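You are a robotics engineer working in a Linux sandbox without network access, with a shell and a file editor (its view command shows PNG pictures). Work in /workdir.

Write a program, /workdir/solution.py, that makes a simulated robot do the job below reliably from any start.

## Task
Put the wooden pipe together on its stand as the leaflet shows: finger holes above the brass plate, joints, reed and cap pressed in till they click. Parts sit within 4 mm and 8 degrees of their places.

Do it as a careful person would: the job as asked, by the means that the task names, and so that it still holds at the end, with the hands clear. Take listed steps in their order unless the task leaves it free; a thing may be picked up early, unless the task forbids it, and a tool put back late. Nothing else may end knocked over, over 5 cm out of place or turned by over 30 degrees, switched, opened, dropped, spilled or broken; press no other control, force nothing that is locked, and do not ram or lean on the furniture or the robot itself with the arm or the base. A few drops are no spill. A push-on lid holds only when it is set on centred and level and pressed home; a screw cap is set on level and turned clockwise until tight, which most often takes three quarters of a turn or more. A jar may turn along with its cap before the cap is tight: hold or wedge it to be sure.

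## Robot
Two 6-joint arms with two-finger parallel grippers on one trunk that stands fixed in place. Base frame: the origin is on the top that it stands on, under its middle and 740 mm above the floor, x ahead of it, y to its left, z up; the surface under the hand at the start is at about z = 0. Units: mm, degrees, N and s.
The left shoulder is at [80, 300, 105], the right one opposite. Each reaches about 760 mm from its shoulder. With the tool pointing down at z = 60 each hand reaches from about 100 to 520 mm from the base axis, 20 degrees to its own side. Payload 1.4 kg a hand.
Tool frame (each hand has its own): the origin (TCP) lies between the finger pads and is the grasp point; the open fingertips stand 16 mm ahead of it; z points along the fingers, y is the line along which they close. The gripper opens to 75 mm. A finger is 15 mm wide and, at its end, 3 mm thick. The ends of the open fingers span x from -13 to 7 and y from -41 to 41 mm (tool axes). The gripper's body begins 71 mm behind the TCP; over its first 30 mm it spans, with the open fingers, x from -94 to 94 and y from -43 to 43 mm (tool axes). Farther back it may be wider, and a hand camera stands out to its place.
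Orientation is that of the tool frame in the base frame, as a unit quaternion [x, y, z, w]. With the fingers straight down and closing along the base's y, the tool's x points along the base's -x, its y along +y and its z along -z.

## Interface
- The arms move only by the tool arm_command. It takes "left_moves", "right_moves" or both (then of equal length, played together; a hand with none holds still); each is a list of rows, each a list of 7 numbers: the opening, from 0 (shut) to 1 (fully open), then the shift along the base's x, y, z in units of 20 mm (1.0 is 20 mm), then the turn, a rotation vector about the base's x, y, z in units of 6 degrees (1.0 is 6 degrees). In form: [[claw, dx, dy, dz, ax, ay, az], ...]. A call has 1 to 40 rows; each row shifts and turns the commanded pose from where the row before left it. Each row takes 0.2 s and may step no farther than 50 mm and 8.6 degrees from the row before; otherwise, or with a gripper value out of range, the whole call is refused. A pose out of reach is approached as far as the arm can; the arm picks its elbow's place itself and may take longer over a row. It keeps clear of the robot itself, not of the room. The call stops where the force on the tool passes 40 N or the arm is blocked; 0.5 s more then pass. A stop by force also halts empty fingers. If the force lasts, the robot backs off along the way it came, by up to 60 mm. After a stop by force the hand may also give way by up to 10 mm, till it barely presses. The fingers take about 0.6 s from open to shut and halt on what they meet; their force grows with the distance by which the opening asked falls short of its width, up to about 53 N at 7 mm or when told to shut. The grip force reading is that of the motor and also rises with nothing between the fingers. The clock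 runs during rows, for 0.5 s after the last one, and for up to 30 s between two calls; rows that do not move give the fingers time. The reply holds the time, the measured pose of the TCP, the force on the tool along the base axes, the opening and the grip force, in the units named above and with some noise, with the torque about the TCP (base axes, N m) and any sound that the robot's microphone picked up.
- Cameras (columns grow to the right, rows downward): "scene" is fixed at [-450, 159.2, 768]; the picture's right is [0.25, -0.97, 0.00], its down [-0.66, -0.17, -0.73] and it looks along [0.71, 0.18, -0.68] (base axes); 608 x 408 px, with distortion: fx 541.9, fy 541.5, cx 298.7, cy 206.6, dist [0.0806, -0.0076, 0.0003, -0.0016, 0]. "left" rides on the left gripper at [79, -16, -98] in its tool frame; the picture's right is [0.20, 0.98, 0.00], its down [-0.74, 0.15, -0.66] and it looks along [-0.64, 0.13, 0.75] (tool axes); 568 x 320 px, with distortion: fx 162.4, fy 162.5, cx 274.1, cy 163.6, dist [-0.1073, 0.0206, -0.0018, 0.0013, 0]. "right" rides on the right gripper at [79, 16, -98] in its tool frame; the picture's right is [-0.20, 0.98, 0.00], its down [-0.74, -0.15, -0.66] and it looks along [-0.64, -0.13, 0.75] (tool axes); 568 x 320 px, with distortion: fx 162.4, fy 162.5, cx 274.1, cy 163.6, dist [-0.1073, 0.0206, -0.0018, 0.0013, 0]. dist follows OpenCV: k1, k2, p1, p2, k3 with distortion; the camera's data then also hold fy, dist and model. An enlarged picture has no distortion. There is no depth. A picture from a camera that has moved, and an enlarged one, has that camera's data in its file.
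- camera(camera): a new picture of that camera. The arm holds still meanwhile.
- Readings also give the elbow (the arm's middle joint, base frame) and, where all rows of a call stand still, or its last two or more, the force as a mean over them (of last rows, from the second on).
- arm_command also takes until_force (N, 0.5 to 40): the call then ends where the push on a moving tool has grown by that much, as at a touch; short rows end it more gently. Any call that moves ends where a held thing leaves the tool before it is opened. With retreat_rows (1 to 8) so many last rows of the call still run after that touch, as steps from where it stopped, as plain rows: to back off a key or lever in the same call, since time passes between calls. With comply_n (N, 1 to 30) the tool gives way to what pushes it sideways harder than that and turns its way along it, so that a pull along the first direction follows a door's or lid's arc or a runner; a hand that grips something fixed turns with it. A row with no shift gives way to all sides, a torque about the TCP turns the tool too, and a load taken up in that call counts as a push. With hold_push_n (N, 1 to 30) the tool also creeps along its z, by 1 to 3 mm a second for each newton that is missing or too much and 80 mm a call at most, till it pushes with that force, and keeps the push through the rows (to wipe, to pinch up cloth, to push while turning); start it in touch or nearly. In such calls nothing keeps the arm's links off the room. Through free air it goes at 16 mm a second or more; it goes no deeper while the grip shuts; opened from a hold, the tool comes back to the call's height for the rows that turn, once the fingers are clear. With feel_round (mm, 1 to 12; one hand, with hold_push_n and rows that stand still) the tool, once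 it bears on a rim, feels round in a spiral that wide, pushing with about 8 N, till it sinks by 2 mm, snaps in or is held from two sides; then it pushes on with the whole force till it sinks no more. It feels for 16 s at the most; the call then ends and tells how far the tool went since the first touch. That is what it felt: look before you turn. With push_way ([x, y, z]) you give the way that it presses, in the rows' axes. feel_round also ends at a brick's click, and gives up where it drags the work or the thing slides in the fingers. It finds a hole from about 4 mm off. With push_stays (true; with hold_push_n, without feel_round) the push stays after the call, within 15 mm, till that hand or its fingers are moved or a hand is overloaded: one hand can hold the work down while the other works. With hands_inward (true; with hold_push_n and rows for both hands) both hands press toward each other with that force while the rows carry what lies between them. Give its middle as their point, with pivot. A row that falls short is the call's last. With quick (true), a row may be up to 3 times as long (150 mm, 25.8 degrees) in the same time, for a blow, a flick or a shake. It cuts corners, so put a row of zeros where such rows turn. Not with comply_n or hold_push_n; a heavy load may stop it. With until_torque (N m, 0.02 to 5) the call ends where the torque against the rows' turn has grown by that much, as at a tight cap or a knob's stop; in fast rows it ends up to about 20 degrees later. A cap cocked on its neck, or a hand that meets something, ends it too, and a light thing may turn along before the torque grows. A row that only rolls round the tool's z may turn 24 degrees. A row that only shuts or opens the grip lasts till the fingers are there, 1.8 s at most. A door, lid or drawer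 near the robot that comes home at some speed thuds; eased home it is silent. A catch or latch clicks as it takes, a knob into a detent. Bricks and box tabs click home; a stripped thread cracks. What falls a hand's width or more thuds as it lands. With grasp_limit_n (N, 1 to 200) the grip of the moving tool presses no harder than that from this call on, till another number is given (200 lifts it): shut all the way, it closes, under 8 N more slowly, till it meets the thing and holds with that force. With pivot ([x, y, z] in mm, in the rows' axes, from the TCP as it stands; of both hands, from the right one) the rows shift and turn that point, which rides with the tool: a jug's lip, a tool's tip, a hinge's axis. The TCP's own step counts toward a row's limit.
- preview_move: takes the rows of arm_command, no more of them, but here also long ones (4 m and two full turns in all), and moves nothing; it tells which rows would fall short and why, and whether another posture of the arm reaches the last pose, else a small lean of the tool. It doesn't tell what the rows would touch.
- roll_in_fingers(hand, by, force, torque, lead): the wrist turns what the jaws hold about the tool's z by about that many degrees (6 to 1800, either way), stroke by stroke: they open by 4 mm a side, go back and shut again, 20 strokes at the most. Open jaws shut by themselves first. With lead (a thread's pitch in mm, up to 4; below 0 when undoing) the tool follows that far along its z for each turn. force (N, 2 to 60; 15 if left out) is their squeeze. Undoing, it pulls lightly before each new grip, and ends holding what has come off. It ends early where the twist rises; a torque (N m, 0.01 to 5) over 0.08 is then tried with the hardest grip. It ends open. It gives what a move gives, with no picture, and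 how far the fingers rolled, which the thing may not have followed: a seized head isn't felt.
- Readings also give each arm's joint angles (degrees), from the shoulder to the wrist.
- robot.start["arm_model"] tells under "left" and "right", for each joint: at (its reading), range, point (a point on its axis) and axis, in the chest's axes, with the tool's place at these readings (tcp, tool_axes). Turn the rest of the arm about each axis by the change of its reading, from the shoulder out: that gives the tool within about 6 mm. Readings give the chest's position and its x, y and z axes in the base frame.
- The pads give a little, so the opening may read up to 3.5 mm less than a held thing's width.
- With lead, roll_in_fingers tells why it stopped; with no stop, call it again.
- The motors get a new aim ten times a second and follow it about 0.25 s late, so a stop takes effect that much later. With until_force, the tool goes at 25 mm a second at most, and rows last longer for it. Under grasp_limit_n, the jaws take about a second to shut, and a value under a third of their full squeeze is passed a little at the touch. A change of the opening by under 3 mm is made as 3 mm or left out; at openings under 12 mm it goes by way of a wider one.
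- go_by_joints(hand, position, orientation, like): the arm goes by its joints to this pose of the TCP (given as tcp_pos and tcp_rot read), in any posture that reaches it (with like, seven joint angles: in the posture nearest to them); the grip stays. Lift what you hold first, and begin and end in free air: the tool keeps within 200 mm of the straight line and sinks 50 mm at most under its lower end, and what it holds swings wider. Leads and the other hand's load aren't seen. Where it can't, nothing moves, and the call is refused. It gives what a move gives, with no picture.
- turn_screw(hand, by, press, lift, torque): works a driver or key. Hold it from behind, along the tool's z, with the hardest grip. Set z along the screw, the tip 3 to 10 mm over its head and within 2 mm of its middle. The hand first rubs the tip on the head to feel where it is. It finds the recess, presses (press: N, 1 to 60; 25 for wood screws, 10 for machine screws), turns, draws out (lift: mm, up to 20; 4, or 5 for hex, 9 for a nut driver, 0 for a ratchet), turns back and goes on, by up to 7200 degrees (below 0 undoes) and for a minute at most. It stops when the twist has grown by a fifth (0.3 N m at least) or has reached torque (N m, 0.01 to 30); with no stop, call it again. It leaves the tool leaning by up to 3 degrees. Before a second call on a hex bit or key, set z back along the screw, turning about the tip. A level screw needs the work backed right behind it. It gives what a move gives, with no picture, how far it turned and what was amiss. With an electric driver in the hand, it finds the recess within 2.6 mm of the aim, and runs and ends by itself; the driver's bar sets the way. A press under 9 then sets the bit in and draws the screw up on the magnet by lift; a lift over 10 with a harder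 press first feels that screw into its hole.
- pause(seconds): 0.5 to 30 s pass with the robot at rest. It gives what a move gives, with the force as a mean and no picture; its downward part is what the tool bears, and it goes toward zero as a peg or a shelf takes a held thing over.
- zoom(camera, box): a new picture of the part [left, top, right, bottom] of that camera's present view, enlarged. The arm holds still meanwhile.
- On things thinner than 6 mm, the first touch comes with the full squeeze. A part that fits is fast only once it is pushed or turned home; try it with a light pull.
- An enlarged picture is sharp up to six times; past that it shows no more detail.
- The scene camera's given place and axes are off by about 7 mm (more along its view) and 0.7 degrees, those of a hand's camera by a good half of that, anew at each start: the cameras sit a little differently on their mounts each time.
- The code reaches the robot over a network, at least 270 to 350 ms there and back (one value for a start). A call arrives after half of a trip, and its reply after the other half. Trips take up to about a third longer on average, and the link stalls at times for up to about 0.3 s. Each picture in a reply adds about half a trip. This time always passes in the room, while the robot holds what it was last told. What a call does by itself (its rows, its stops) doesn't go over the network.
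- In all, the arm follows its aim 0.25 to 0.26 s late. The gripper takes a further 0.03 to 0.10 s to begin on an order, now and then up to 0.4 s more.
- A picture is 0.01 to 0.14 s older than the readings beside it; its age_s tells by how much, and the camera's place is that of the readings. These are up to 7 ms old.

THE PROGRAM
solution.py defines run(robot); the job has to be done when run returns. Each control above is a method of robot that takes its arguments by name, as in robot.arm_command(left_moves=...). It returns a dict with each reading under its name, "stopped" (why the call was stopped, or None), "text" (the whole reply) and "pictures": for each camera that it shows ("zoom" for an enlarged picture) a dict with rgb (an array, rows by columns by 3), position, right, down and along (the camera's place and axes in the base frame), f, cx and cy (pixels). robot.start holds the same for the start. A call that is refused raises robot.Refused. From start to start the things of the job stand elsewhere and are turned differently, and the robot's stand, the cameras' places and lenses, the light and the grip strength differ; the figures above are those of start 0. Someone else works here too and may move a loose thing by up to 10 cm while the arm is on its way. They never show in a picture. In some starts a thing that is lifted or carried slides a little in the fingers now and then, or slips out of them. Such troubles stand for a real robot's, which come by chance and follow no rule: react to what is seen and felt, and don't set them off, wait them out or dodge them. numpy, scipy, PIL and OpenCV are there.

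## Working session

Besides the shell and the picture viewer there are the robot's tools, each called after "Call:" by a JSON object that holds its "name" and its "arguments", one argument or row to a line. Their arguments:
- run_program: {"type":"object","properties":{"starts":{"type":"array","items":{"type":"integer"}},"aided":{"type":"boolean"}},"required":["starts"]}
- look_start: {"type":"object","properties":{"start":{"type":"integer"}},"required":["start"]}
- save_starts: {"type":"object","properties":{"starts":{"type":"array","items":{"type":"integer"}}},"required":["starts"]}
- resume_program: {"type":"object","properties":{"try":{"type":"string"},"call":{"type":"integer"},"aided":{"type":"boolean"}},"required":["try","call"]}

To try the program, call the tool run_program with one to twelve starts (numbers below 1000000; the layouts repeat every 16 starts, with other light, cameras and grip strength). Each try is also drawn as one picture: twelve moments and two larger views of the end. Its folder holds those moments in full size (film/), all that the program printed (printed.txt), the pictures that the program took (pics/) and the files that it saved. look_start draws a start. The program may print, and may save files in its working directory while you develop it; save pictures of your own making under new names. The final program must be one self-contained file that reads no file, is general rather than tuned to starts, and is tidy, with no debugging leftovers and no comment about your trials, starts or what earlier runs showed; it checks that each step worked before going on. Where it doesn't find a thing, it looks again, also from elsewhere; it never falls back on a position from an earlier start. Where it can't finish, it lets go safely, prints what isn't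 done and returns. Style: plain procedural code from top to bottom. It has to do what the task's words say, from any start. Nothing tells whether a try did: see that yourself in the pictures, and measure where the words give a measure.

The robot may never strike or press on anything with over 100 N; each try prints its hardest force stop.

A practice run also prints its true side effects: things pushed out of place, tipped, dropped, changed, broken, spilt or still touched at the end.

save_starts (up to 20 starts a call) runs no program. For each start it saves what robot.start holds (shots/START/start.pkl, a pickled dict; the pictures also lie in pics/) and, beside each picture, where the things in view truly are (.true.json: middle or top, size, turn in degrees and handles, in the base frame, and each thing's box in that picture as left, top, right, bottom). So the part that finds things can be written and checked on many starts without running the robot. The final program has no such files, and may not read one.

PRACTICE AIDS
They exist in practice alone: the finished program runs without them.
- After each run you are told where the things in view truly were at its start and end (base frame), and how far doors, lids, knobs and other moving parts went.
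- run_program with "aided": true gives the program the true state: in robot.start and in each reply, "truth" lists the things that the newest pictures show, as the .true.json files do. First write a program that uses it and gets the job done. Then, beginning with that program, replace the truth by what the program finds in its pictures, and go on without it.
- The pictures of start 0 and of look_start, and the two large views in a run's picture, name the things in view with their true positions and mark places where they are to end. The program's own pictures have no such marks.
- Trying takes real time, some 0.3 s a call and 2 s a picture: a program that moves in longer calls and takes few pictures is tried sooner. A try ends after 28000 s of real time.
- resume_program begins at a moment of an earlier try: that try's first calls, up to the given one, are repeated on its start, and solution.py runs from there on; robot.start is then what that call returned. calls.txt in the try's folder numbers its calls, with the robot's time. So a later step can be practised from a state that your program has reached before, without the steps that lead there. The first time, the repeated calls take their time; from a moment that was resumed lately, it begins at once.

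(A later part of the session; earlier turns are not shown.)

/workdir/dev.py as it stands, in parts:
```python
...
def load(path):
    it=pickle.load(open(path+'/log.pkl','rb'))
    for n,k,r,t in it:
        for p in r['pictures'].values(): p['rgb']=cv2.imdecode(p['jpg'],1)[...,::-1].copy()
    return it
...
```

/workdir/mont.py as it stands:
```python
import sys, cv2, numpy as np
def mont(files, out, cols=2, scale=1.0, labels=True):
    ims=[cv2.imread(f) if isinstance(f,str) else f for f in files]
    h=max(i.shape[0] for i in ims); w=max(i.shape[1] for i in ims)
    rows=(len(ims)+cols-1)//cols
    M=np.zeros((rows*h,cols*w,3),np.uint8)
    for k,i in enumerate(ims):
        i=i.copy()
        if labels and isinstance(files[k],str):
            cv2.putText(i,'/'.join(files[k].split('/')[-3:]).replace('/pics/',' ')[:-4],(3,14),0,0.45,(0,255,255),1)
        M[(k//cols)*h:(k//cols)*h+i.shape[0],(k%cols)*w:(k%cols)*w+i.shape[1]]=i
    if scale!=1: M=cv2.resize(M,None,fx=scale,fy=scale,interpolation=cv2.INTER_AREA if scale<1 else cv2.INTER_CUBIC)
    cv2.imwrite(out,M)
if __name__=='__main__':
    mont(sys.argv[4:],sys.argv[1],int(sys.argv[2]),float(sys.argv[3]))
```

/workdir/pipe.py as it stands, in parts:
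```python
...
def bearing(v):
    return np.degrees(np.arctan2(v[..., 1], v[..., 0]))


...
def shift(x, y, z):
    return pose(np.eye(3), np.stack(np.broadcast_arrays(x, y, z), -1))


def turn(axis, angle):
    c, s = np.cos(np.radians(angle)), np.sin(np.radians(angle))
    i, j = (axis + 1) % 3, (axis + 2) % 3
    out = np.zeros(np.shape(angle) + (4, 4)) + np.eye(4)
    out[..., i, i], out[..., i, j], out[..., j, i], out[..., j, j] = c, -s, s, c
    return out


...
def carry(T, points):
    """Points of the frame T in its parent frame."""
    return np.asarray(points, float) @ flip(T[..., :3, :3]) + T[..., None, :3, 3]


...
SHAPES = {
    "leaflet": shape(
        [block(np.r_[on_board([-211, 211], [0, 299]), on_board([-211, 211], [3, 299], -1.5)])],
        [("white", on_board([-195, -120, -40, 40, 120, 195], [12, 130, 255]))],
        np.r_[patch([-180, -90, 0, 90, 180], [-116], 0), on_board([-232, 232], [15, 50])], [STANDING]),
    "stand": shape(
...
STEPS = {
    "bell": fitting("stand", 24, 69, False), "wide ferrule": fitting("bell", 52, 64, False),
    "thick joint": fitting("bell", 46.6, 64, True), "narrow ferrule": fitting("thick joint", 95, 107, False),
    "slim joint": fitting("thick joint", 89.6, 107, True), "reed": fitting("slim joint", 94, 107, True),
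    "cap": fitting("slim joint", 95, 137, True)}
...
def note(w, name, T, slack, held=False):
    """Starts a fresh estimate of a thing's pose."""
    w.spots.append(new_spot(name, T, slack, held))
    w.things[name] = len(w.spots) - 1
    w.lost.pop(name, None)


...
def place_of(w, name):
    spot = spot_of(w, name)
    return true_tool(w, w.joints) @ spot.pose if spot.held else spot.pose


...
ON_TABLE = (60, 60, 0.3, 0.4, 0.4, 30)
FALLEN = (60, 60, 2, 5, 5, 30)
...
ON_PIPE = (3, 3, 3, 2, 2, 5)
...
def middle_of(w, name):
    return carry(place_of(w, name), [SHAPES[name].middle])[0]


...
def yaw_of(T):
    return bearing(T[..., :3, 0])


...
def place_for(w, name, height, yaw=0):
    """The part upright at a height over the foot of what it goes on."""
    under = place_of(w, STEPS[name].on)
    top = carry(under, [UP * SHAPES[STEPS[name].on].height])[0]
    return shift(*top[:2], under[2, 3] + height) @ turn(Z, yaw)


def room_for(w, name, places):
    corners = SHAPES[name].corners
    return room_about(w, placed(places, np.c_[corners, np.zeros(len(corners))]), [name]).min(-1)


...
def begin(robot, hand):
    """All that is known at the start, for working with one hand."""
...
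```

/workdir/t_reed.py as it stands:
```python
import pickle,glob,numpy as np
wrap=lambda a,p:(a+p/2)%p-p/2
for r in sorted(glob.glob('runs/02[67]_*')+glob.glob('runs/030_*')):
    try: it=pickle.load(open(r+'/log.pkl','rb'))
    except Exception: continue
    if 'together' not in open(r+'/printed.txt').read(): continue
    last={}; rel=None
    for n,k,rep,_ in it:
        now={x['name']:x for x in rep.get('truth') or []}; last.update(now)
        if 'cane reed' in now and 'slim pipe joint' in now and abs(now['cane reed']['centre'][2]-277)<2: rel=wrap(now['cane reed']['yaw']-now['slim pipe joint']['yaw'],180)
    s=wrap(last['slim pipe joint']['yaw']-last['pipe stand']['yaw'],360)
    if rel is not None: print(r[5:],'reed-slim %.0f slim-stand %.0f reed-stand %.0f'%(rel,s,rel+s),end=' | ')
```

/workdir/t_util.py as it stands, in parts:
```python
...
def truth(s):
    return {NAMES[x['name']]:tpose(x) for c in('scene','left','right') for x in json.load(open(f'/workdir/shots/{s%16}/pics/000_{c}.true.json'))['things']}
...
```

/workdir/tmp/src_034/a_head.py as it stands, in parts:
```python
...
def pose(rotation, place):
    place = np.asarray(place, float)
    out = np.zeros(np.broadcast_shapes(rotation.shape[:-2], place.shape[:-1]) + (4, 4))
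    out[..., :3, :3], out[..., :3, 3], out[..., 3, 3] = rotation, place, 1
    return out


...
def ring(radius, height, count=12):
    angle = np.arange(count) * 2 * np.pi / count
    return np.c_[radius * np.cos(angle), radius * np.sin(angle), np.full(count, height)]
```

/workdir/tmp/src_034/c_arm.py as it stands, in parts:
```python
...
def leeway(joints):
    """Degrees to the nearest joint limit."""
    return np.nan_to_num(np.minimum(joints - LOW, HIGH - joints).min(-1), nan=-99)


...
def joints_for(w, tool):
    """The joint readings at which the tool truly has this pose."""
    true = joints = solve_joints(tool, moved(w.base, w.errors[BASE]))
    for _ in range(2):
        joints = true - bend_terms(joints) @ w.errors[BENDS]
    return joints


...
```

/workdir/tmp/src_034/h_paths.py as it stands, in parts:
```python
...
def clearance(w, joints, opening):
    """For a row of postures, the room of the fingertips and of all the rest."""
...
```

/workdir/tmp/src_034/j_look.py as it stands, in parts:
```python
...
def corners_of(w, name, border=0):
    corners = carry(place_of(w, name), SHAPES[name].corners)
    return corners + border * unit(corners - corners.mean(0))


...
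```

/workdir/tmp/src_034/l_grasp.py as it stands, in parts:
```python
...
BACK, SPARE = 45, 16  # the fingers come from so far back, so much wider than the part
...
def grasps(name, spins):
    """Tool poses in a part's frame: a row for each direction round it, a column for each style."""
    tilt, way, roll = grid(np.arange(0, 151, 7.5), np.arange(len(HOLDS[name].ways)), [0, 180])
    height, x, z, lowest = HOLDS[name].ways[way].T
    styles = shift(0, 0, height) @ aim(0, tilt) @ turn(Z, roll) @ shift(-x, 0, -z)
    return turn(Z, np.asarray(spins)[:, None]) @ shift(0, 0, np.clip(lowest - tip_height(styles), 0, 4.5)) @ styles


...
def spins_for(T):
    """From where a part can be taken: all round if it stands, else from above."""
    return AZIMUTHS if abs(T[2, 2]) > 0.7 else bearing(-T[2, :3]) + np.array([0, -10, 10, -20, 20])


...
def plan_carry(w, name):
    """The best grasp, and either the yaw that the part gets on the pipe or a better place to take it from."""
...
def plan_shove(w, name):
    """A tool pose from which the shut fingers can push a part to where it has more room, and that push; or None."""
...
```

View /workdir/tmp/m.png

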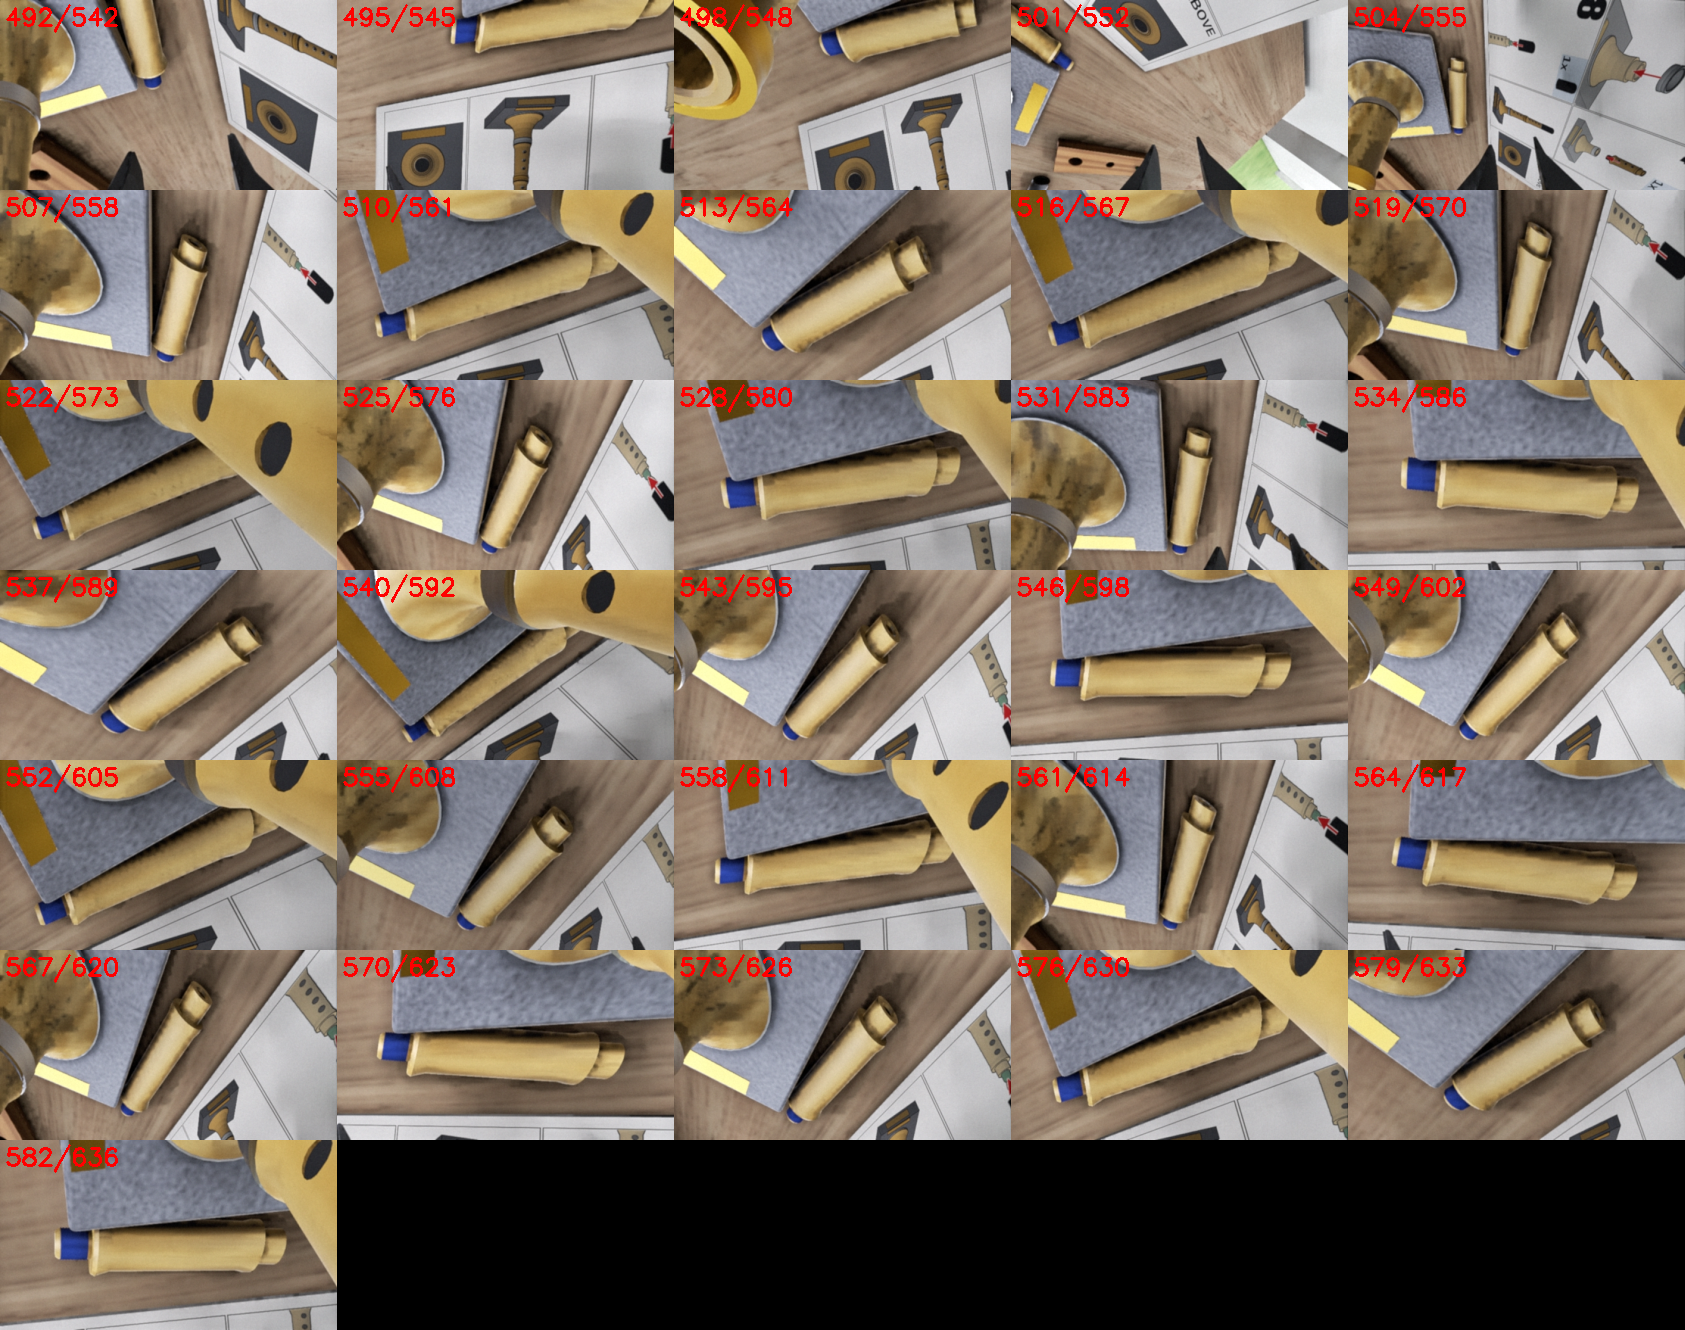

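```bash
cd /workdir && sed -n 1395,1602p solution.py; ls t_*.py; ls src
```

```text
                continue
            there = recheck(w, pic, name)
            if there:
                pics.append(pic)
                if name in HOLES and name not in w.faced:
                    find_holes(w, pic, name)
    choose_twin(w, name, pics)
    if name == "reed" and len(pics) == 2:
        w.faced.add(name)
    return there


def forget(w, name):
    """A thing is not where it should be. Till it is found the arm keeps off that place, or the table under the hand."""
    w.lost[name] = shift(0, 0, -middle_of(w, name)[2] * spot_of(w, name).held) @ place_of(w, name)
    w.faced.discard(name)
    del w.things[name]


# ---------------------------------------------------------------- grasping

AZIMUTHS = np.arange(5, 360, 10)
BACK, SPARE = 45, 16  # the fingers come from so far back, so much wider than the part


def tip_height(grips):
    tips = placed(grips, FINGER[FINGER[:, 2] > -12])
    return (tips[..., 2] - tips[..., 3]).min(-1)


def grasps(name, spins):
    """Tool poses in a part's frame: a row for each direction round it, a column for each style."""
    tilt, way, roll = grid(np.arange(0, 151, 7.5), np.arange(len(HOLDS[name].ways)), [0, 180])
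    height, x, z, lowest = HOLDS[name].ways[way].T
    styles = shift(0, 0, height) @ aim(0, tilt) @ turn(Z, roll) @ shift(-x, 0, -z)
    return turn(Z, np.asarray(spins)[:, None]) @ shift(0, 0, np.clip(lowest - tip_height(styles), 0, 4.5)) @ styles


def steady(grips):
    """Whether the fingers can press the reed in: high enough, and 15 degrees off its flat side, where it can't roll."""
    return (np.abs(np.abs(grips[..., 1, 1]) - np.cos(np.radians(15))) < 0.01) & (tip_height(grips) > 15)


def off_blade(grips):
    """Whether the fingers stay under the reed's blade, so that they can't pinch its edges."""
    blade = carry(inverse(grips), stem(31, 43, 4))[..., None, ::2]
    return (np.linalg.norm(blade - FINGER[:, :3:2], axis=-1) > FINGER[:, 3]).all((-1, -2))


def ease(w, name, T, grips, rise, any_side=False):
    """How well the hand can come, take a part at T and rise, for each grasp; -inf where it can't."""
    trial = SimpleNamespace(**{**vars(w), "things": dict(w.things), "spots": list(w.spots)})
    note(trial, name, T, ON_PIPE)
    trial.floor = min(0, corners_of(trial, name)[:, 2].min())  # the table is no higher than what lies on it
    tools = T @ grips
    joints = joints_for(w, np.array([tools, tools @ shift(0, 0, -BACK), shift(0, 0, rise) @ tools]))
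    play = leeway(joints).min(0)
    reached, out = play > 3, np.full(play.shape, -np.inf)
    if reached.any():
        joints = joints[:, reached]
        gaps = clearance(trial, joints.reshape(-1, 6), HOLDS[name].width + SPARE)
        tips, rest = np.reshape(gaps, (2, 3, -1)).min(1)
        cost = 2 * np.exp(-play[reached] / 10) + np.abs(joints[0, :, 4]) / 150
        cost += np.exp(-tips / 2) + 3 * np.exp(-rest / 6)
        for posture in w.refused:
            cost += 2 * np.exp(-np.linalg.norm(joints - posture, axis=2).min(0) / 25)
        least = np.clip(rest[tips > -0.5].max(initial=-99) - 2, -11, 3)  # less room will do where there is no more
        out[reached] = np.where((tips > -0.5) & (rest > least), -cost, -np.inf)
    if name == "reed" and not any_side:
        out -= np.where(steady(grips), 0, np.where(off_blade(grips), 3, np.inf))
    return out


def strength(w, tools):
    """Merit of tool poses for pressing down: the joints give little, and their aims stay in range."""
    joints = joints_for(w, tools)
    give = GIVE * torques(w, joints)
    merit = sum(0.4 * (leeway(joints + force * give) > 0) for force in range(16, 41, 4)) - 2.8
    return merit - np.nan_to_num(np.abs(give).sum(-1))


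def spins_for(T):
    """From where a part can be taken: all round if it stands, else from above."""
    return AZIMUTHS if abs(T[2, 2]) > 0.7 else bearing(-T[2, :3]) + np.array([0, -10, 10, -20, 20])


def holding(w):
    """Whether the fingers are still as wide as when the part was last seen between them."""
    return not w.slipped and abs(w.opening - w.width) < 4


def in_hand(w, name):
    """Looks where the held part is now, also if it has slid far; false if it is not between the fingers."""
    spot = spot_of(w, name)
    if w.slipped or not spot.held:
        return False
    if holding(w) and check(w, [name]):
        return True
    tool = true_tool(w, w.joints)
    slides = np.multiply.outer(np.arange(0, 31, 5), [-tool[2, :3], spot.pose[:3, 2], -spot.pose[:3, 2]])
    guesses = pose(np.eye(3), slides.reshape(-1, 3)) @ spot.pose
    guesses = [T for T in guesses if room(SHAPES[name].solids, T, finger_balls(0)).min() < 0]
    pic = picture(w, corners_of(w, name, 30))
    fits = [loose_fit(w, pic, name, T) for T in guesses]
    best = np.argmax([quality(fit) for fit in fits])
    if quality(fits[best]) > 1:
        note(w, name, guesses[best], IN_HAND, held=True)
        record(w, name, fits[best])
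        adjust(w)
        w.width = w.opening
    return holding(w)


def take(w, name, grip):
    """Closes the fingers on a part, after a last look; false if it has moved or is not between them."""
    before = place_of(w, name)
    set_fingers(w, HOLDS[name].width + SPARE)
    if not travel(w, joints_for(w, before @ grip @ shift(0, 0, -BACK))) or not check(w, [name]):
        return False
    tool = place_of(w, name) @ grip
    if np.abs(gap(tool, before @ grip)).max() > 8:
        return False
    if straight(w, tool @ shift(0, 0, -BACK + 12)) and go_exactly(w, tool):
        set_fingers(w, 0, grasp_limit_n=HOLDS[name].squeeze)
        if -5 < w.opening - HOLDS[name].width < 3:
            w.width = w.opening
            held = inverse(true_tool(w, w.joints)) @ place_of(w, name)
            note(w, name, shift(0, -carry(held, [UP * HOLDS[name].height])[0, 1], 0) @ held, IN_HAND, held=True)
            w.handled.add(name)
            return True
    w.refused.append(joints_for(w, tool))
    back_off(w, name)
    return False


def back_off(w, name):
    set_fingers(w, HOLDS[name].width + SPARE)
    straight(w, true_tool(w, w.joints) @ shift(0, 0, -BACK), 6)


def yaw_of(T):
    return bearing(T[..., :3, 0])


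def wished_yaw(w, name):
    """The thick joint has to face as the stand does, and what it carries as it does."""
    return yaw_of(place_of(w, "thick joint" if name in RACKED else "stand"))


def facing_error(w, name, yaw):
    """How far a part with that yaw has yet to turn."""
    return wrap(wished_yaw(w, name) - yaw, 180 if name == "reed" else 360)


def place_for(w, name, height, yaw=0):
    """The part upright at a height over the foot of what it goes on."""
    under = place_of(w, STEPS[name].on)
    top = carry(under, [UP * SHAPES[STEPS[name].on].height])[0]
    return shift(*top[:2], under[2, 3] + height) @ turn(Z, yaw)


def room_for(w, name, places):
    corners = SHAPES[name].corners
    return room_about(w, placed(places, np.c_[corners, np.zeros(len(corners))]), [name]).min(-1)


def free_places(w, name, T):
    """The part resting as at T, at clear places between those where things have stood."""
    form, count = SHAPES[name], 400
    corners = w.table[w.random.integers(len(w.table), size=(count, 3))]
    x, y = (w.random.dirichlet([1, 1, 1], count)[..., None] * corners).sum(1).T
    T = shift(*-carry(T, [form.middle])[0, :2], -carry(T, form.corners)[:, 2].min()) @ T
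    places = shift(x, y, 0) @ turn(Z, w.random.uniform(0, 360, count)) @ T
    return places[room_for(w, name, places) > 30]


def plan_carry(w, name):
    """The best grasp, and either the yaw that the part gets on the pipe or a better place to take it from."""
    T, rule = place_of(w, name), STEPS[name]
    spins, upright = spins_for(T), abs(T[2, 2]) > 0.7
    grips = grasps(name, spins)
    taking = ease(w, name, T, grips, 40) - (0 if upright else np.abs(spins - spins[0])[:, None] / 10)
    seated = place_for(w, name, rule.seat, wished_yaw(w, name))
    putting = ease(w, name, seated, grasps(name, AZIMUTHS), rule.entry - rule.seat + 20)
    putting -= 0.4 * np.abs(grips[0, :, 2, 2] + 0.85) + 0.5 * (grips[0, :, 2, 0] > 0.1)
    rim = carry(inverse(grips[0] @ w.mount), [UP * (SHAPES[rule.on].height - rule.entry - 30)])[:, 0]
    putting -= 1.2 * (rim[:, Y] < -1.1 * rim[:, Z])  # beyond the hand camera's view
    if rule.clicks and name not in HOLES:
        putting += strength(w, seated @ grasps(name, AZIMUTHS))
    yaws = wished_yaw(w, name) + AZIMUTHS - spins[:, None]
    merit = taking[:, None] + putting
    if name in w.faced and upright:
        errors = np.abs(facing_error(w, name, yaws))[..., None]
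        merit -= np.sqrt(errors) / 20 + 0.6 * (errors > 1) * (name in RACKED)
    i, j, k = np.unravel_index(merit.argmax(), merit.shape)
    best, plan = merit.max() + 0.5, None
    if np.isfinite(best):
        plan = SimpleNamespace(grip=grips[i, k], yaw=yaws[i, j], relay=None)
    if best > -4 or (plan and name in RACKED) or not np.isfinite(taking.max()):
        return plan
    usable = np.isfinite(taking)
    for place in free_places(w, name, T)[:8 if upright else 60]:
        onward = (ease(w, name, place, grips if upright else grips[0], 40) + putting.max(0)).max()
        merit = taking[usable] + ease(w, name, place, grips[usable], 40) + onward
        if merit.max() > best:
            best, plan = merit.max(), SimpleNamespace(grip=grips[usable][merit.argmax()], relay=place)
    return plan

t_area.py
t_ask.py
t_base.py
t_blue.py
t_boot.py
t_c57.py
t_cal.py
t_cast.py
t_col.py
t_col2.py
t_col3.py
t_crop.py
t_d.py
t_det.py
t_dis.py
t_drop.py
t_e.py
t_end.py
t_fin.py
t_fin2.py
t_fin3.py
t_fin4.py
t_fin5.py
t_fin6.py
t_first.py
t_flex.py
t_fp.py
t_h.py
t_holes.py
t_holes2.py
t_hv.py
t_j.py
t_k.py
t_l2.py
t_l64.py
t_lay.py
t_leaf.py
t_lean.py
t_leash.py
t_lf.py
t_lint.py
t_log.py
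t_map.py
t_moved.py
t_o1.py
t_off.py
t_off2.py
t_over.py
t_p.py
t_p78.py
t_ped.py
t_plan.py
t_plan2.py
t_plan3.py
t_plan4.py
t_plan5.py
t_r.py
t_reed.py
t_reedshape.py
t_roll.py
t_ry.py
t_ry2.py
t_sc.py
t_self.py
t_self2.py
t_sh.py
t_slide.py
t_slip.py
t_snap.py
t_t.py
t_tone.py
t_tr.py
t_twin.py
t_util.py
t_v1.py
t_v2.py
t_v3.py
t_view.py
t_vis.py
t_why.py
t_x.py
t_x2.py
a_head.py
b_shapes.py
c_arm.py
d_outline.py
e_picture.py
f_estimate.py
g_find.py
h_paths.py
i_moves.py
j_look.py
k_close.py
l_grasp.py
m_fit.py
z_run.py
```

```bash
cd /workdir; cat t_drop.py; cat t_plan5.py | head -60; cat t_lay.py | head -30; cat t_util.py | head -60
```

```text
from t_util import *
import glob,re
for run in sorted([r for a in sys.argv[1:] for r in glob.glob('runs/%s_*'%a)],key=lambda r:int(r.split('start')[1])):
    it=pickle.load(open(run+'/log.pkl','rb')); L=open(run+'/trace.txt').read().split('\n'); print(run[5:],len(it))
    for j,l in enumerate(L):
        m=re.match(r'\s*(\d+)\s+\S+\s+DROPPED (.*?) (\d+) (\d+) T\[(.*)\]',l)
        if not m: continue
        c,n=int(m.group(1)),m.group(2); end=next((k for k in range(j,len(L)) if 'fit_part(' in L[k] or 'step_back(' in L[k] or 'straighten(' in L[k]),len(L)-2); seg=L[j:end]
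        first=next((int(x.split()[0]) for x in seg if 'bring(' in x or 'shove(' in x),int(L[end].split()[0]))
        tr=[x for i in range(c,first+1) for x in it[i][2].get('truth') or [] if NAMES[x['name']]==n]; x=tr[-1] if tr else None; p=np.array(m.group(5).split(),float)
        print('   %4d %-14s from %s ->'%(c,n,p.round().astype(int)),x and '%s tilt %s d %.0f'%(np.array(x['centre'],int),x['tilt'],np.hypot(*(x['centre']-p)[:2])),'found +%d'%(first-c),'done +%d'%(int(L[end].split()[0])-c),'bring %d shove %d/%d'%(sum('bring(' in x for x in seg),sum('shoved' in x for x in seg),sum('shove(' in x for x in seg)))
from t_util import *
import pipe,time
from multiprocessing import Pool
C=pickle.load(open('tmp/none.pkl','rb'))
def work(c):
    n,s,on,g,w=c; out=[]; pipe.dbg=lambda *a: out.append(a); t=time.process_time(); plan=plan_carry(w,n); a=out[0]; t1=time.process_time()
    T=place_of(w,n); d=T[:3,3]-w.base[:3,3]; kind='plan' if plan else 'none'
    if not plan:
        sh=plan_shove(w,n); t2=time.process_time()
        if sh:
            T2=shift(*sh[1]-15*unit(sh[1]))@T; T2[2,3]-=corners_of(w,n)[:,2].min(); note(w,n,T2,FALLEN); kind='shove' if plan_carry(w,n) else 'shove2'
    return n,on,round(g),kind,int(a[-2]),round(np.hypot(*d[:2])),round(wrap(bearing(T[:3,2])-bearing(d))),t1-t,(0 if plan else t2-t1)
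if __name__=='__main__':
    with Pool(2) as p: R=p.map(work,[c for c in C if len(sys.argv)<2 or c[0][:4] in sys.argv])
    for n in STEPS: print(n,{k:sum(r[3]==k for r in R if r[0]==n) for k in('plan','shove','shove2','none')},'left',[(r[3],'S' if r[1] else r[2],*r[4:7]) for r in R if r[0]==n and r[3] in('none','shove2')])
    print(max(r[-2] for r in R),max(r[-1] for r in R))
from t_util import *
for s in range(16):
    tr=truth(s); b=np.array([60,300 if s in(0,1,2,4,12) else -300])
    print(s,' '.join('%s r%.0f a%.0f y%.0f |'%(n[:4],np.linalg.norm(carry(T,[SHAPES[n].middle])[0,:2]-b),bearing(carry(T,[SHAPES[n].middle])[0,:2]-b),bearing(T[:3,0]) if abs(T[2,2])>.5 else bearing(T[:3,2])) for n,T in sorted(tr.items())))
import sys,pickle,json; sys.path.insert(0,'/workdir')
import numpy as np, cv2
import pipe as P
from pipe import *
from dev import load
from mont import mont
np.set_printoptions(suppress=True,linewidth=220,precision=1,sign=' ',floatmode='fixed')
cv2.setNumThreads(1)
NAMES={'pipe stand':'stand','joint rack':'rack','pipe bell':'bell','wide ferrule':'wide ferrule','narrow ferrule':'narrow ferrule','thick pipe joint':'thick joint','slim pipe joint':'slim joint','cane reed':'reed','reed cap':'cap','leaflet':'leaflet'}
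def tpose(t):
    n=NAMES[t['name']]; return shift(*t['centre'])@turn(Z,t['yaw'])@turn(Y,t['tilt'])@shift(0,0,-t['size'][2]/2)
def truth(s):
    return {NAMES[x['name']]:tpose(x) for c in('scene','left','right') for x in json.load(open(f'/workdir/shots/{s%16}/pics/000_{c}.true.json'))['things']}
def cpose(p): return pose(Rotation.from_matrix(np.array([p['right'],p['down'],p['along']]).T).as_matrix(),p['position'])
def rpose(r,h): return pose(Rotation.from_quat(r[h+'_tcp_rot']).as_matrix(),r[h+'_tcp_pos'])
def world(start,h):
    side=1 if h=='left' else -1; w=SimpleNamespace(hand=h,side=side,base=shift(60,300*side,105),errors=ERRORS.copy(),spread=np.diag(ERROR_SPREAD**2),spots=[],things={},lost={},sightings=[],opening=75,idle=np.zeros((0,4)))
    w.mount=inverse(rpose(start,h))@cpose(start['pictures'][h]); w.scene=cpose(start['pictures']['scene']); w.joints=solve_joints(rpose(start,h),w.base); return w
def dots(im,uv,c,k=1,r=.7):
    for a,b in (uv+.5)*k-.5:
        if abs(a)<1e4 and abs(b)<1e4: cv2.circle(im,(int(a*16),int(b*16)),int(r*16),c,-1,cv2.LINE_AA,4)
def draw(w,pic,names=None,k=1,balls=False,im=None,seen=None,c=(255,0,0)):
    if im is None: im=cv2.resize(pic.rgb[...,::-1],None,fx=k,fy=k,interpolation=cv2.INTER_CUBIC)
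    C=camera_of(w,pic.joints,pic.by_hand)
    for n in (w.things if names is None else names):
        S=expect(w,pic,spot_of(w,n))[0] if seen is None else seen
        pts,d,sh=shown_edges(w,pic,n,S); dots(im,pixels(pic,carry(S,pts)),c,k)
    if balls:
        B=robot_balls(w,pic.joints,pic.opening); c=carry(inverse(C),B[:,:3])
        for p,uv,r in zip(c,pixels(pic,c),B[:,3]):
            if p[2]>r+10: cv2.circle(im,tuple(int(v*k) for v in uv),int(k*r*pic.focal/p[2]),(0,255,0),1,cv2.LINE_AA)
    return im
```

```bash
cd /workdir && cat t_plan4.py; cat t_plan3.py | head -50; sed -n 265,345p solution.py; grep -n "FINGER =" -B3 -A32 solution.py; grep -n "def aim" -A8 solution.py; grep -n "def on_board" -A6 solution.py
```

```text
"makes cases of fallen parts, keeps those without a plan"
from t_reed import *
import pipe,copy
from multiprocessing import Pool
def work(s):
    res=[]; rng=np.random.default_rng(s+100)
    w,tr=world_of(s); yaw=yaw_of(tr['stand']); w.faced=set(); w.robot=None; w.lenses=None
    for n,r in STEPS.items():
        if n=='reed':
            T=place_of(w,'thick joint'); near=bearing(w.base[:3,3]-T[:3,3]); spin_estimate(w,'thick joint',wrap(near+90+75-yaw_of(T)))
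        rest=SHAPES[n].rests[{'bell':1,'slim joint':1,'reed':1}.get(n,0)]
        done=0
        while done<5:
            a,b=tr[n][:2,3],tr['stand'][:2,3]; p=a+(b-a)*rng.uniform(0,1.1)+rng.normal(0,60,2); T=shift(*p,0)@turn(Z,rng.uniform(0,360))@rest
            g=room_for(w,n,T); on=False
            if np.linalg.norm(p-w.base[:2,3])<90: continue
            if g<0:
                T=shift(0,0,22)@T; on=True
                if room_for(w,n,shift(0,0,1)@T)<0 or np.abs(carry(inverse(tr['stand']),[[*p,0]])[0,:2]).max()>58: continue
            note(w,n,T,FALLEN); plan=plan_carry(w,n); done+=1
            res.append((n,s,on,float(g),None if plan else copy.deepcopy(w)))
        note(w,n,place_for(w,n,r.seat,yaw),ON_PIPE)
    return res
if __name__=='__main__':
    with Pool(2) as pool: R=sum(pool.map(work,range(16)),[])
    pickle.dump([r for r in R if r[-1]],open('tmp/none.pkl','wb'))
    for n in STEPS: print(n,'table',sum(r[0]==n and not r[2] for r in R),'none',[round(r[3]) for r in R if r[0]==n and not r[2] and r[-1]],'stand',sum(r[0]==n and r[2] for r in R),'none',sum(r[0]==n and r[2] and bool(r[-1]) for r in R))
"plans for fallen parts"
from t_reed import *
import pipe,time
from collections import defaultdict
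from multiprocessing import Pool
def work(s):
    out=[]; res=[]; pipe.dbg=lambda *a: out.append(a); rng=np.random.default_rng(s)
    w,tr=world_of(s); yaw=yaw_of(tr['stand']); w.faced=set()
    for n,r in STEPS.items():
        if n=='reed':
            T=place_of(w,'thick joint'); near=bearing(w.base[:3,3]-T[:3,3]); spin_estimate(w,'thick joint',wrap(near+90+75-yaw_of(T)))
        for k,rest in enumerate(SHAPES[n].rests):
            if k==0 and n in RACKED or (len(sys.argv)>1 and n[:4] not in sys.argv): continue
            done=0
            while done<2:
                a,b=tr[n][:2,3],tr['stand'][:2,3]; p=a+(b-a)*rng.uniform(0,1.1)+rng.normal(0,35,2); T=shift(*p,0)@turn(Z,rng.uniform(0,360))@rest
                g=room_for(w,n,T)
                if g<0:
                    T=shift(0,0,22)@T
                    if room_for(w,n,shift(0,0,1)@T)<0 or np.abs(carry(inverse(tr['stand']),[[*p,0]])[0,:2]).max()>58: continue
                note(w,n,T,FALLEN); t=time.process_time(); plan=plan_carry(w,n); done+=1
                kind='none' if not plan else 'direct' if plan.relay is None else 'relay'
                if kind=='relay':
                    note(w,n,plan.relay,FALLEN); p2=plan_carry(w,n)
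                    if not p2 or p2.relay is not None: kind='relay2'
                res.append((n,k,kind,s,round(float(g)),round(float(np.linalg.norm(p-w.base[:2,3]))),time.process_time()-t))
        note(w,n,place_for(w,n,r.seat,yaw),ON_PIPE)
    return res
if __name__=='__main__':
    with Pool(2) as pool: R=sum(pool.map(work,range(16)),[])
    D=defaultdict(list)
    for r in R: D[r[:2]].append(r)
    for k,v in D.items(): print(k,{x:sum(r[2]==x for r in v) for x in('direct','relay','relay2','none')},'t %.1f'%max(r[-1] for r in v),[r[3:6] for r in v if r[2] in('none','relay2')])
# ---------------------------------------------------------------- the arm

# Joints: yaw, shoulder, elbow, wrist pitch, wrist swing, roll.
LINKS = [((0, 0, 0), Z), ((20, 0, 0), Y), ((0, 0, 264), Y), ((-60, 0, 245), Y), ((-0.7, 0, 73.7), X), ((0, 0, 0), Z)]
HAND = (44.5, 0, 166.6)
LOW = np.array([-148, -88, 2, -88, -88, -118])
HIGH = np.array([148, 118, 175, 88, 88, 118])
# Degrees per N m by which a joint trails its aim, and by which it bends unseen by the readings.
GIVE = np.array([0.19, 0.19, 0.155, 5.2, 5.2, 5.2])
FLEX = np.array([0.05, 0.05, 0.105, 0.22, 0.5, 0.5])

# What is calibrated, with what to expect of it: joint offsets (6), shoulder gain and
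# sag of three joints (4), then twists of the arm's base, the hand camera and the scene camera.
ERRORS, ERROR_SPREAD = np.array([
    (0, 0.7), (0.3, 0.6), (-0.9, 0.9), (0, 3), (0, 2), (0, 2.6), (0.45, 0.25), (0.18, 0.1), (0.17, 0.12), (0.58, 0.15),
    (0, 10), (0, 4), (-2.5, 3.5), (-0.2, 0.35), (-0.75, 0.4), (0, 0.05),
    *[(0, 3.5)] * 3, *[(0, 0.35)] * 3, *[(0, 7)] * 3, *[(0, 0.6)] * 3]).T
BENDS, BASE, MOUNT, SCENE = slice(0, 10), slice(10, 16), slice(16, 22), slice(22, 28)


def frames(joints, base):
    """The frames of the six links and of the tool."""
    out = [base]
    for j, (offset, axis) in enumerate(LINKS):
        out.append(out[-1] @ shift(*offset) @ turn(axis, joints[..., j]))
    return np.stack(out[1:] + [out[-1] @ shift(*HAND)], -3)


def solve_joints(tool, base, stretch=False):
    """Joint angles that give a tool pose. Where it is too far away they are nan, or those of the stretched arm."""
    wrist = inverse(base) @ tool @ inverse(shift(*HAND))
    yaw = bearing(wrist[..., :3, 3])
    wrist = shift(-20, 0, 0) @ turn(Z, -yaw) @ wrist
    pitch = np.degrees(np.arctan2(wrist[..., 0, 2], wrist[..., 2, 2])) % 360
    swing = -np.degrees(np.arcsin(np.clip(wrist[..., 1, 2], -1, 1)))
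    roll = bearing((turn(X, -swing) @ turn(Y, -pitch) @ wrist)[..., 0])
    reach = wrist[..., :3, 3] - turn(Y, pitch)[..., :3, :3] @ LINKS[4][0]
    upper, fore = LINKS[2][0][2], np.hypot(60, 245)
    cosine = ((reach ** 2).sum(-1) - upper ** 2 - fore ** 2) / (2 * upper * fore)
    bend = np.arccos(np.where(np.abs(cosine) < 1, cosine, 1 if stretch else np.nan))
    shoulder = np.degrees(np.arctan2(reach[..., 0], reach[..., 2])
                          - np.arctan2(fore * np.sin(bend), upper + fore * np.cos(bend)))
    elbow = np.degrees(bend + np.arctan2(60, 245))
    return np.stack([yaw, shoulder, elbow, pitch - shoulder - elbow, swing, roll], -1)


def leeway(joints):
    """Degrees to the nearest joint limit."""
    return np.nan_to_num(np.minimum(joints - LOW, HIGH - joints).min(-1), nan=-99)


def wrist_radius(joints):
    """The wrist's distance from the arm's upright axis. Near that axis the readings are poor."""
    return np.linalg.norm(frames(joints, np.eye(4))[..., 4, :2, 3], axis=-1)


def joint_twists(chain, point):
    """How a degree of each joint moves the hand about a point (one column for each joint)."""
    axes = np.stack([chain[..., j, :3, axis] for j, (_, axis) in enumerate(LINKS)], -2)
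    arms = point[..., None, :] - chain[..., :6, :3, 3]
    return flip(np.concatenate([np.radians(np.cross(axes, arms)), axes], -1))


def bend_terms(joints):
    """Maps the calibration's first ten values to the error of each joint."""
    chain = frames(joints, np.eye(4))
    elbow, wrist, swing = (chain[..., j, :3, 3] for j in (2, 3, 4))
    weights = [(1.0, (elbow + wrist) / 2), (0.45, (wrist + swing) / 2), (0.9, swing + 50 * chain[..., 5, :3, 2])]
    terms = np.zeros(joints.shape + (10,)) + np.eye(6, 10)
    terms[..., 1, 6] = np.radians(joints[..., 1] + 10)
    for k, j in enumerate((2, 3, 4)):
        moment = sum(np.cross(at - chain[..., j, :3, 3], -mass * UP) for mass, at in weights[k:])
        terms[..., j, 7 + k] = (moment * chain[..., j, :3, LINKS[j][1]]).sum(-1) / 100
    return terms


def true_frames(w, joints):
    return frames(joints + bend_terms(joints) @ w.errors[BENDS], moved(w.base, w.errors[BASE]))


def true_tool(w, joints):
364-
365-
366-# The robot as balls (x, y, z, radius): one finger when shut, the gripper, and the links.
367:FINGER = np.concatenate([beads((7 - r, r, z, r), (x + r, r, z, r), count) for x, z, r, count in (
368-    (-9, 13.5, 2.5, 3), (-12, 8, 3, 3), (-17, 1, 4, 3), (-23, -8, 5.5, 3), (-33, -19, 7.5, 3),
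369-    (-46, -32, 10.5, 3), (-66, -45, 14, 3), (-96, -62, 18, 4))])
370-GRIPPER = np.r_[
371-    np.c_[patch([-80, -46, -12], [-24, 24], -90), np.full(6, 22)],
372-    beads((-44.5, 0, -110, 34), (-44.5, 0, -170, 38), 3), beads((0, 0, -120, 8), (60, 0, -108, 8), 5)]
373-FOREARM = np.r_[beads((0, 0, 0, 48), (-60, 0, 60, 40), 2), beads((-60, 0, 105, 32), (-60, 0, 245, 38), 4)]
374-UPPER_ARM = beads((0, 0, 0, 45), (0, 0, 220, 38), 6)
375-WRIST = np.array([(0, 0, 35, 38), (0, 0, 74, 42), (-35, 0, 74, 40)])
376-
377-
378-def placed(T, balls):
379-    centres = carry(T, balls[:, :3])
380-    return np.concatenate([centres, np.broadcast_to(balls[:, 3:], centres.shape[:-1] + (1,))], -1)
381-
382-
383-def finger_balls(opening):
384-    finger = FINGER + [0, opening / 2, 0, 0]
385-    return np.r_[finger, finger * [1, -1, 1, 1]]
386-
387-
388-def body_balls(w, chain):
389-    """Gripper, camera, wrist, forearm and upper arm."""
390-    gripper = np.r_[GRIPPER, [[*w.mount[:3, 3] + [6, 0, -7], 21]]]
391-    parts = ((6, gripper), (3, WRIST), (2, FOREARM), (1, UPPER_ARM))
392-    return np.concatenate([placed(chain[..., j, :, :], balls) for j, balls in parts], -2)
393-
394-
395-# ---------------------------------------------------------------- outlines
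396-
397-def behind_lathe(profile, points, eye):
398-    ray = eye - points
399-    length = np.linalg.norm(ray, axis=1, keepdims=True)
357:def aim(azimuth, tilt):
358-    """The tool leaning from straight down toward an azimuth, with the fingers closing level."""
359-    return turn(Z, azimuth) @ turn(Y, 180 - tilt)
360-
361-
362-def beads(start, end, count):
363-    return np.linspace(start, end, count)
364-
365-
171:def on_board(us, vs, out=0):
172-    """Points of the leaflet's sloping board, across it and up it."""
173-    return carry(shift(0, -94.5, 0) @ turn(X, 60), patch(us, vs, out))
174-
175-
176-# Mean and spread of brightness, redness and yellowness, against the table's.
177-COLOURS = {
```

```bash
cd /workdir && grep -n "def world_of" -A22 t_reed.py; cat > t_c330.py <<'E'
from t_reed import *
import pipe
def case330(slim=(484,-245,-146+0)):
    w,tr=world_of(10); w.faced=set()
    def put(n,x,y,yaw): 
        T=tr[n]; c=carry(T,[SHAPES[n].middle])[0]; note(w,n,shift(x,y,0)@turn(Z,yaw-yaw_of(T))@shift(-c[0],-c[1],0)@T,ON_TABLE)
    for n in w.things: print(n,middle_of(w,n),yaw_of(place_of(w,n)))
    return w,tr
if __name__=='__main__':
    w,tr=case330()
E
OMP_NUM_THREADS=1 python3 t_c330.py
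```

```text
026_start49 reed-slim -1 slim-stand -1 reed-stand -2 | 026_start51 reed-slim 2 slim-stand -1 reed-stand 1 | 026_start52 reed-slim -52 slim-stand 1 reed-stand -51 | 026_start56 reed-slim -1 slim-stand 0 reed-stand -1 | 027_start60 reed-slim 2 slim-stand -1 reed-stand 1 | 027_start61 reed-slim 1 slim-stand -2 reed-stand -1 | 027_start62 reed-slim 0 slim-stand 1 reed-stand 1 | 027_start63 reed-slim -1 slim-stand -1 reed-stand -2 | 027_start66 reed-slim -1 slim-stand 1 reed-stand 0 | 027_start67 reed-slim 3 slim-stand -1 reed-stand 2 | 027_start68 reed-slim 2 slim-stand -2 reed-stand 0 | 027_start70 reed-slim 0 slim-stand 3 reed-stand 3 | 030_start72 reed-slim -1 slim-stand -1 reed-stand -2 | 030_start73 reed-slim -2 slim-stand 1 reed-stand -1 | 030_start77 reed-slim -2 slim-stand -2 reed-stand -4 | 030_start80 reed-slim 1 slim-stand 3 reed-stand 4 | 030_start81 reed-slim 1 slim-stand -1 reed-stand 0 | 030_start83 reed-slim 2 slim-stand -1 reed-stand 1 | 030_start84 reed-slim 0 slim-stand 0 reed-stand 0 | 030_start85 reed-slim -4 slim-stand 1 reed-stand -3 | 030_start86 reed-slim -1 slim-stand 0 reed-stand -1 | Traceback (most recent call last):
  File "/workdir/t_c330.py", line 10, in <module>
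    w,tr=case330()
         ~~~~~~~^^
  File "/workdir/t_c330.py", line 4, in case330
    w,tr=world_of(10); w.faced=set()
         ^^^^^^^^
NameError: name 'world_of' is not defined
```

```bash
cd /workdir && grep -ln "def world_of" *.py tmp/*.py 2>/dev/null; cat > t_w.py <<'E'
from t_util import *
import pipe
def world_of(s):
    start=pickle.load(open(f'/workdir/shots/{s%16}/start.pkl','rb'))
    tr=truth(s); hand='left' if tr['stand'][1,3]>0 else 'right'
    w=begin(SimpleNamespace(start=start),hand); w.robot=None; w.lenses=None; w.floor,w.margin=0,15
    if 'reed' not in tr: tr['reed']=tr['rack']@shift(58,0,11)
    if 'leaflet' not in tr: tr['leaflet']=shift(*{12:(592,162),15:(644,-159)}[s%16],0)@turn(Z,{12:-149,15:-45}[s%16])
    for n,T in tr.items(): note(w,n,T,ON_TABLE)
    w.table=np.array([middle_of(w,n)[:2] for n in w.things if n!='leaflet'])
    return w,tr
def build(w,tr,upto):
    yaw=yaw_of(tr['stand'])
    for n,r in STEPS.items():
        if n==upto: break
        note(w,n,place_for(w,n,r.seat,yaw),ON_PIPE)
E
cat > t_c330.py <<'E'
from t_w import *
w,tr=world_of(10)
for n in w.things: print(n,middle_of(w,n),place_of(w,n)[:3,3],yaw_of(place_of(w,n)))
build(w,tr,'slim joint'); n='slim joint'
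for yaw in (-146,34):
  for a in (0,90,180,270):
    T=shift(484,-245,0)@turn(Z,a+yaw)@SHAPES[n].rests[1]
    note(w,n,T,FALLEN); print(a+yaw,bearing(T[:3,2]),middle_of(w,n),room_for(w,n,T))
E
OMP_NUM_THREADS=1 python3 t_c330.py
```

```text
stand [ 416.0 -286.0   34.5] [ 416.0 -286.0    0.0] 42.0
bell [ 217.0 -183.0   32.0] [ 217.0 -183.0    0.0] -12.0
wide ferrule [  86.0 -117.0    5.9] [  86.0 -117.0    0.0] 56.0
narrow ferrule [ 208.0 -341.0    5.9] [ 208.0 -341.0    0.0] -37.0
thick joint [ 465.0 -659.0   15.0] [ 414.7 -640.7   15.9] 160.00000000000003
slim joint [ 497.0 -456.0   61.0] [ 497.0 -456.0    7.5] -72.0
reed [ 543.0 -491.0   33.0] [ 543.0 -491.0   11.5] -37.0
cap [ 362.0 -466.0   12.0] [ 381.4 -447.9   12.0] -137.0
rack [ 497.0 -456.0   12.0] [ 497.0 -456.0    0.0] -37.0
leaflet [ 520.0 -105.0  130.0] [534.0 -92.0   0.5] -47.0
-146 -146.0 [ 484.0 -245.0   12.7] -10.06329177472637
-56 -56.0 [ 484.0 -245.0   12.7] 2.1453014128092676
34 34.00000000000001 [ 484.0 -245.0   12.7] -10.615953569707216
124 124.0 [ 484.0 -245.0   12.7] 1.3508605332848447
34 34.00000000000001 [ 484.0 -245.0   12.7] -10.615953569707216
124 124.0 [ 484.0 -245.0   12.7] 1.3508605332848447
214 -146.00000000000003 [ 484.0 -245.0   12.7] -10.06329177472637
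304 -55.99999999999999 [ 484.0 -245.0   12.7] 2.1453014128092676
```

```bash
cd /workdir && cat > t_c330.py <<'E'
from t_w import *
import time
w,tr=world_of(10)
build(w,tr,'slim joint'); n='slim joint'; pipe.dbg=lambda *a: None
T=shift(484,-245,0)@turn(Z,124)@SHAPES[n].rests[1]; note(w,n,T,FALLEN)
print('carry',plan_carry(w,n)); t=time.time(); print('shove',plan_shove(w,n),time.time()-t)
# grips
spins=spins_for(T); grips=grasps(n,spins).reshape(-1,4,4); tools=T@grips
J=joints_for(w,np.array([tools,tools@shift(0,0,-BACK),shift(0,0,40)@tools])); ok=leeway(J).min(0)>3; print(ok.sum(),len(ok))
for spare in (16,8):
    g=np.reshape(clearance(w,J[:,ok].reshape(-1,6),23+spare),(2,3,-1)).min(1)
    o=np.argsort(-np.minimum(g[0],g[1]))[:6]; print(g[:,o])
# pushes
corners,middle=corners_of(w,n),middle_of(w,n); border=ConvexHull(w.table).equations
pushes = ring(1, 0, 24)[:, None] * np.arange(0, 141, 10)[:, None]
places = pose(np.eye(3), pushes) @ T
passing = np.minimum.accumulate(room_for(w, n, shift(0, 0, 2) @ places), 1)
outside = ((middle + pushes)[..., :2] @ border[:, :2].T + border[:, 2]).max(-1)
gain = (np.minimum(room_for(w, n, places), 50) - 0.6 * np.maximum(outside, 20) - 0.1 * np.linalg.norm(pushes, axis=-1))
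gain = np.where(passing > min(passing[0, 0], 1) - 1.5, gain - gain[0, 0], -np.inf)
print(np.c_[bearing(pushes[:,1]),gain])
E
OMP_NUM_THREADS=1 python3 t_c330.py
```

```text
carry None
shove None 0.16889119148254395
329 630
[[-4.7 -4.7 -4.8 -4.9 -5.1 -6.3]
 [ 5.3 -1.6  8.8 10.7 -3.7  2.3]]
[[-1.2 -1.2 -1.7 -2.1 -2.3 -2.4]
 [11.0  0.0  9.7  5.3 -1.6  4.4]]
[[   0.0    0.0    1.3    0.5  -11.9  -24.4   -inf   -inf   -inf   -inf   -inf   -inf   -inf   -inf   -inf   -inf]
 [  15.0    0.0    2.2   -3.4  -17.8   -inf   -inf   -inf   -inf   -inf   -inf   -inf   -inf   -inf   -inf   -inf]
 [  30.0    0.0    2.8   -5.5  -20.9   -inf   -inf   -inf   -inf   -inf   -inf   -inf   -inf   -inf   -inf   -inf]
 [  45.0    0.0    3.1   -5.6  -21.1   -inf   -inf   -inf   -inf   -inf   -inf   -inf   -inf   -inf   -inf   -inf]
 [  60.0    0.0    3.2   -3.8  -18.3   -inf   -inf   -inf   -inf   -inf   -inf   -inf   -inf   -inf   -inf   -inf]
 [  75.0    0.0    3.0   -0.1  -12.8   -inf   -inf   -inf   -inf   -inf   -inf   -inf   -inf   -inf   -inf   -inf]
 [  90.0    0.0    2.5    5.1   -4.8  -16.5   -inf   -inf   -inf   -inf   -inf   -inf   -inf   -inf   -inf   -inf]
 [ 105.0    0.0    1.8    3.6    3.9   -5.6  -15.1  -24.6   -inf   -inf   -inf   -inf   -inf   -inf   -inf   -inf]
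 [ 120.0    0.0    0.9    1.8    0.6   -1.6   -3.7   -5.9  -10.9  -17.0  -23.2  -29.4  -35.6  -41.8  -48.0  -54.2]
 [ 135.0    0.0   -0.2   -0.3   -3.0   -inf   -inf   -inf   -inf   -inf   -inf   -inf   -inf   -inf   -inf   -inf]
 [ 150.0    0.0   -inf   -inf   -inf   -inf   -inf   -inf   -inf   -inf   -inf   -inf   -inf   -inf   -inf   -inf]
 [ 165.0    0.0   -inf   -inf   -inf   -inf   -inf   -inf   -inf   -inf   -inf   -inf   -inf   -inf   -inf   -inf]
 [ 180.0    0.0   -inf   -inf   -inf   -inf   -inf   -inf   -inf   -inf   -inf   -inf   -inf   -inf   -inf   -inf]
 [-165.0    0.0   -inf   -inf   -inf   -inf   -inf   -inf   -inf   -inf   -inf   -inf   -inf   -inf   -inf   -inf]
 [-150.0    0.0   -inf   -inf   -inf   -inf   -inf   -inf   -inf   -inf   -inf   -inf   -inf   -inf   -inf   -inf]
 [-135.0    0.0   -inf   -inf   -inf   -inf   -inf   -inf   -inf   -inf   -inf   -inf   -inf   -inf   -inf   -inf]
 [-120.0    0.0   -inf   -inf   -inf   -inf   -inf   -inf   -inf   -inf   -inf   -inf   -inf   -inf   -inf   -inf]
 [-105.0    0.0   -inf   -inf   -inf   -inf   -inf   -inf   -inf   -inf   -inf   -inf   -inf   -inf   -inf   -inf]
 [ -90.0    0.0   -inf   -inf   -inf   -inf   -inf   -inf   -inf   -inf   -inf   -inf   -inf   -inf   -inf   -inf]
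 [ -75.0    0.0   -inf   -inf   -inf   -inf   -inf   -inf   -inf   -inf   -inf   -inf   -inf   -inf   -inf   -inf]
 [ -60.0    0.0   -2.4   -1.7    3.1    0.2   -2.7   -5.6   -inf   -inf   -inf   -inf   -inf   -inf   -inf   -inf]
 [ -45.0    0.0   -1.7   -0.8    4.2    4.3    2.5    0.6   -1.2   -3.1   -4.3   -1.6   -4.0   -6.7   -9.4  -12.1]
 [ -30.0    0.0   -0.7    0.8    4.3   -0.1   -6.5  -12.8  -19.2  -25.6  -31.9  -38.3  -44.7   -inf   -inf   -inf]
 [ -15.0    0.0    0.3    1.1   -3.7  -13.4  -23.1  -32.8   -inf   -inf   -inf   -inf   -inf   -inf   -inf   -inf]]
```

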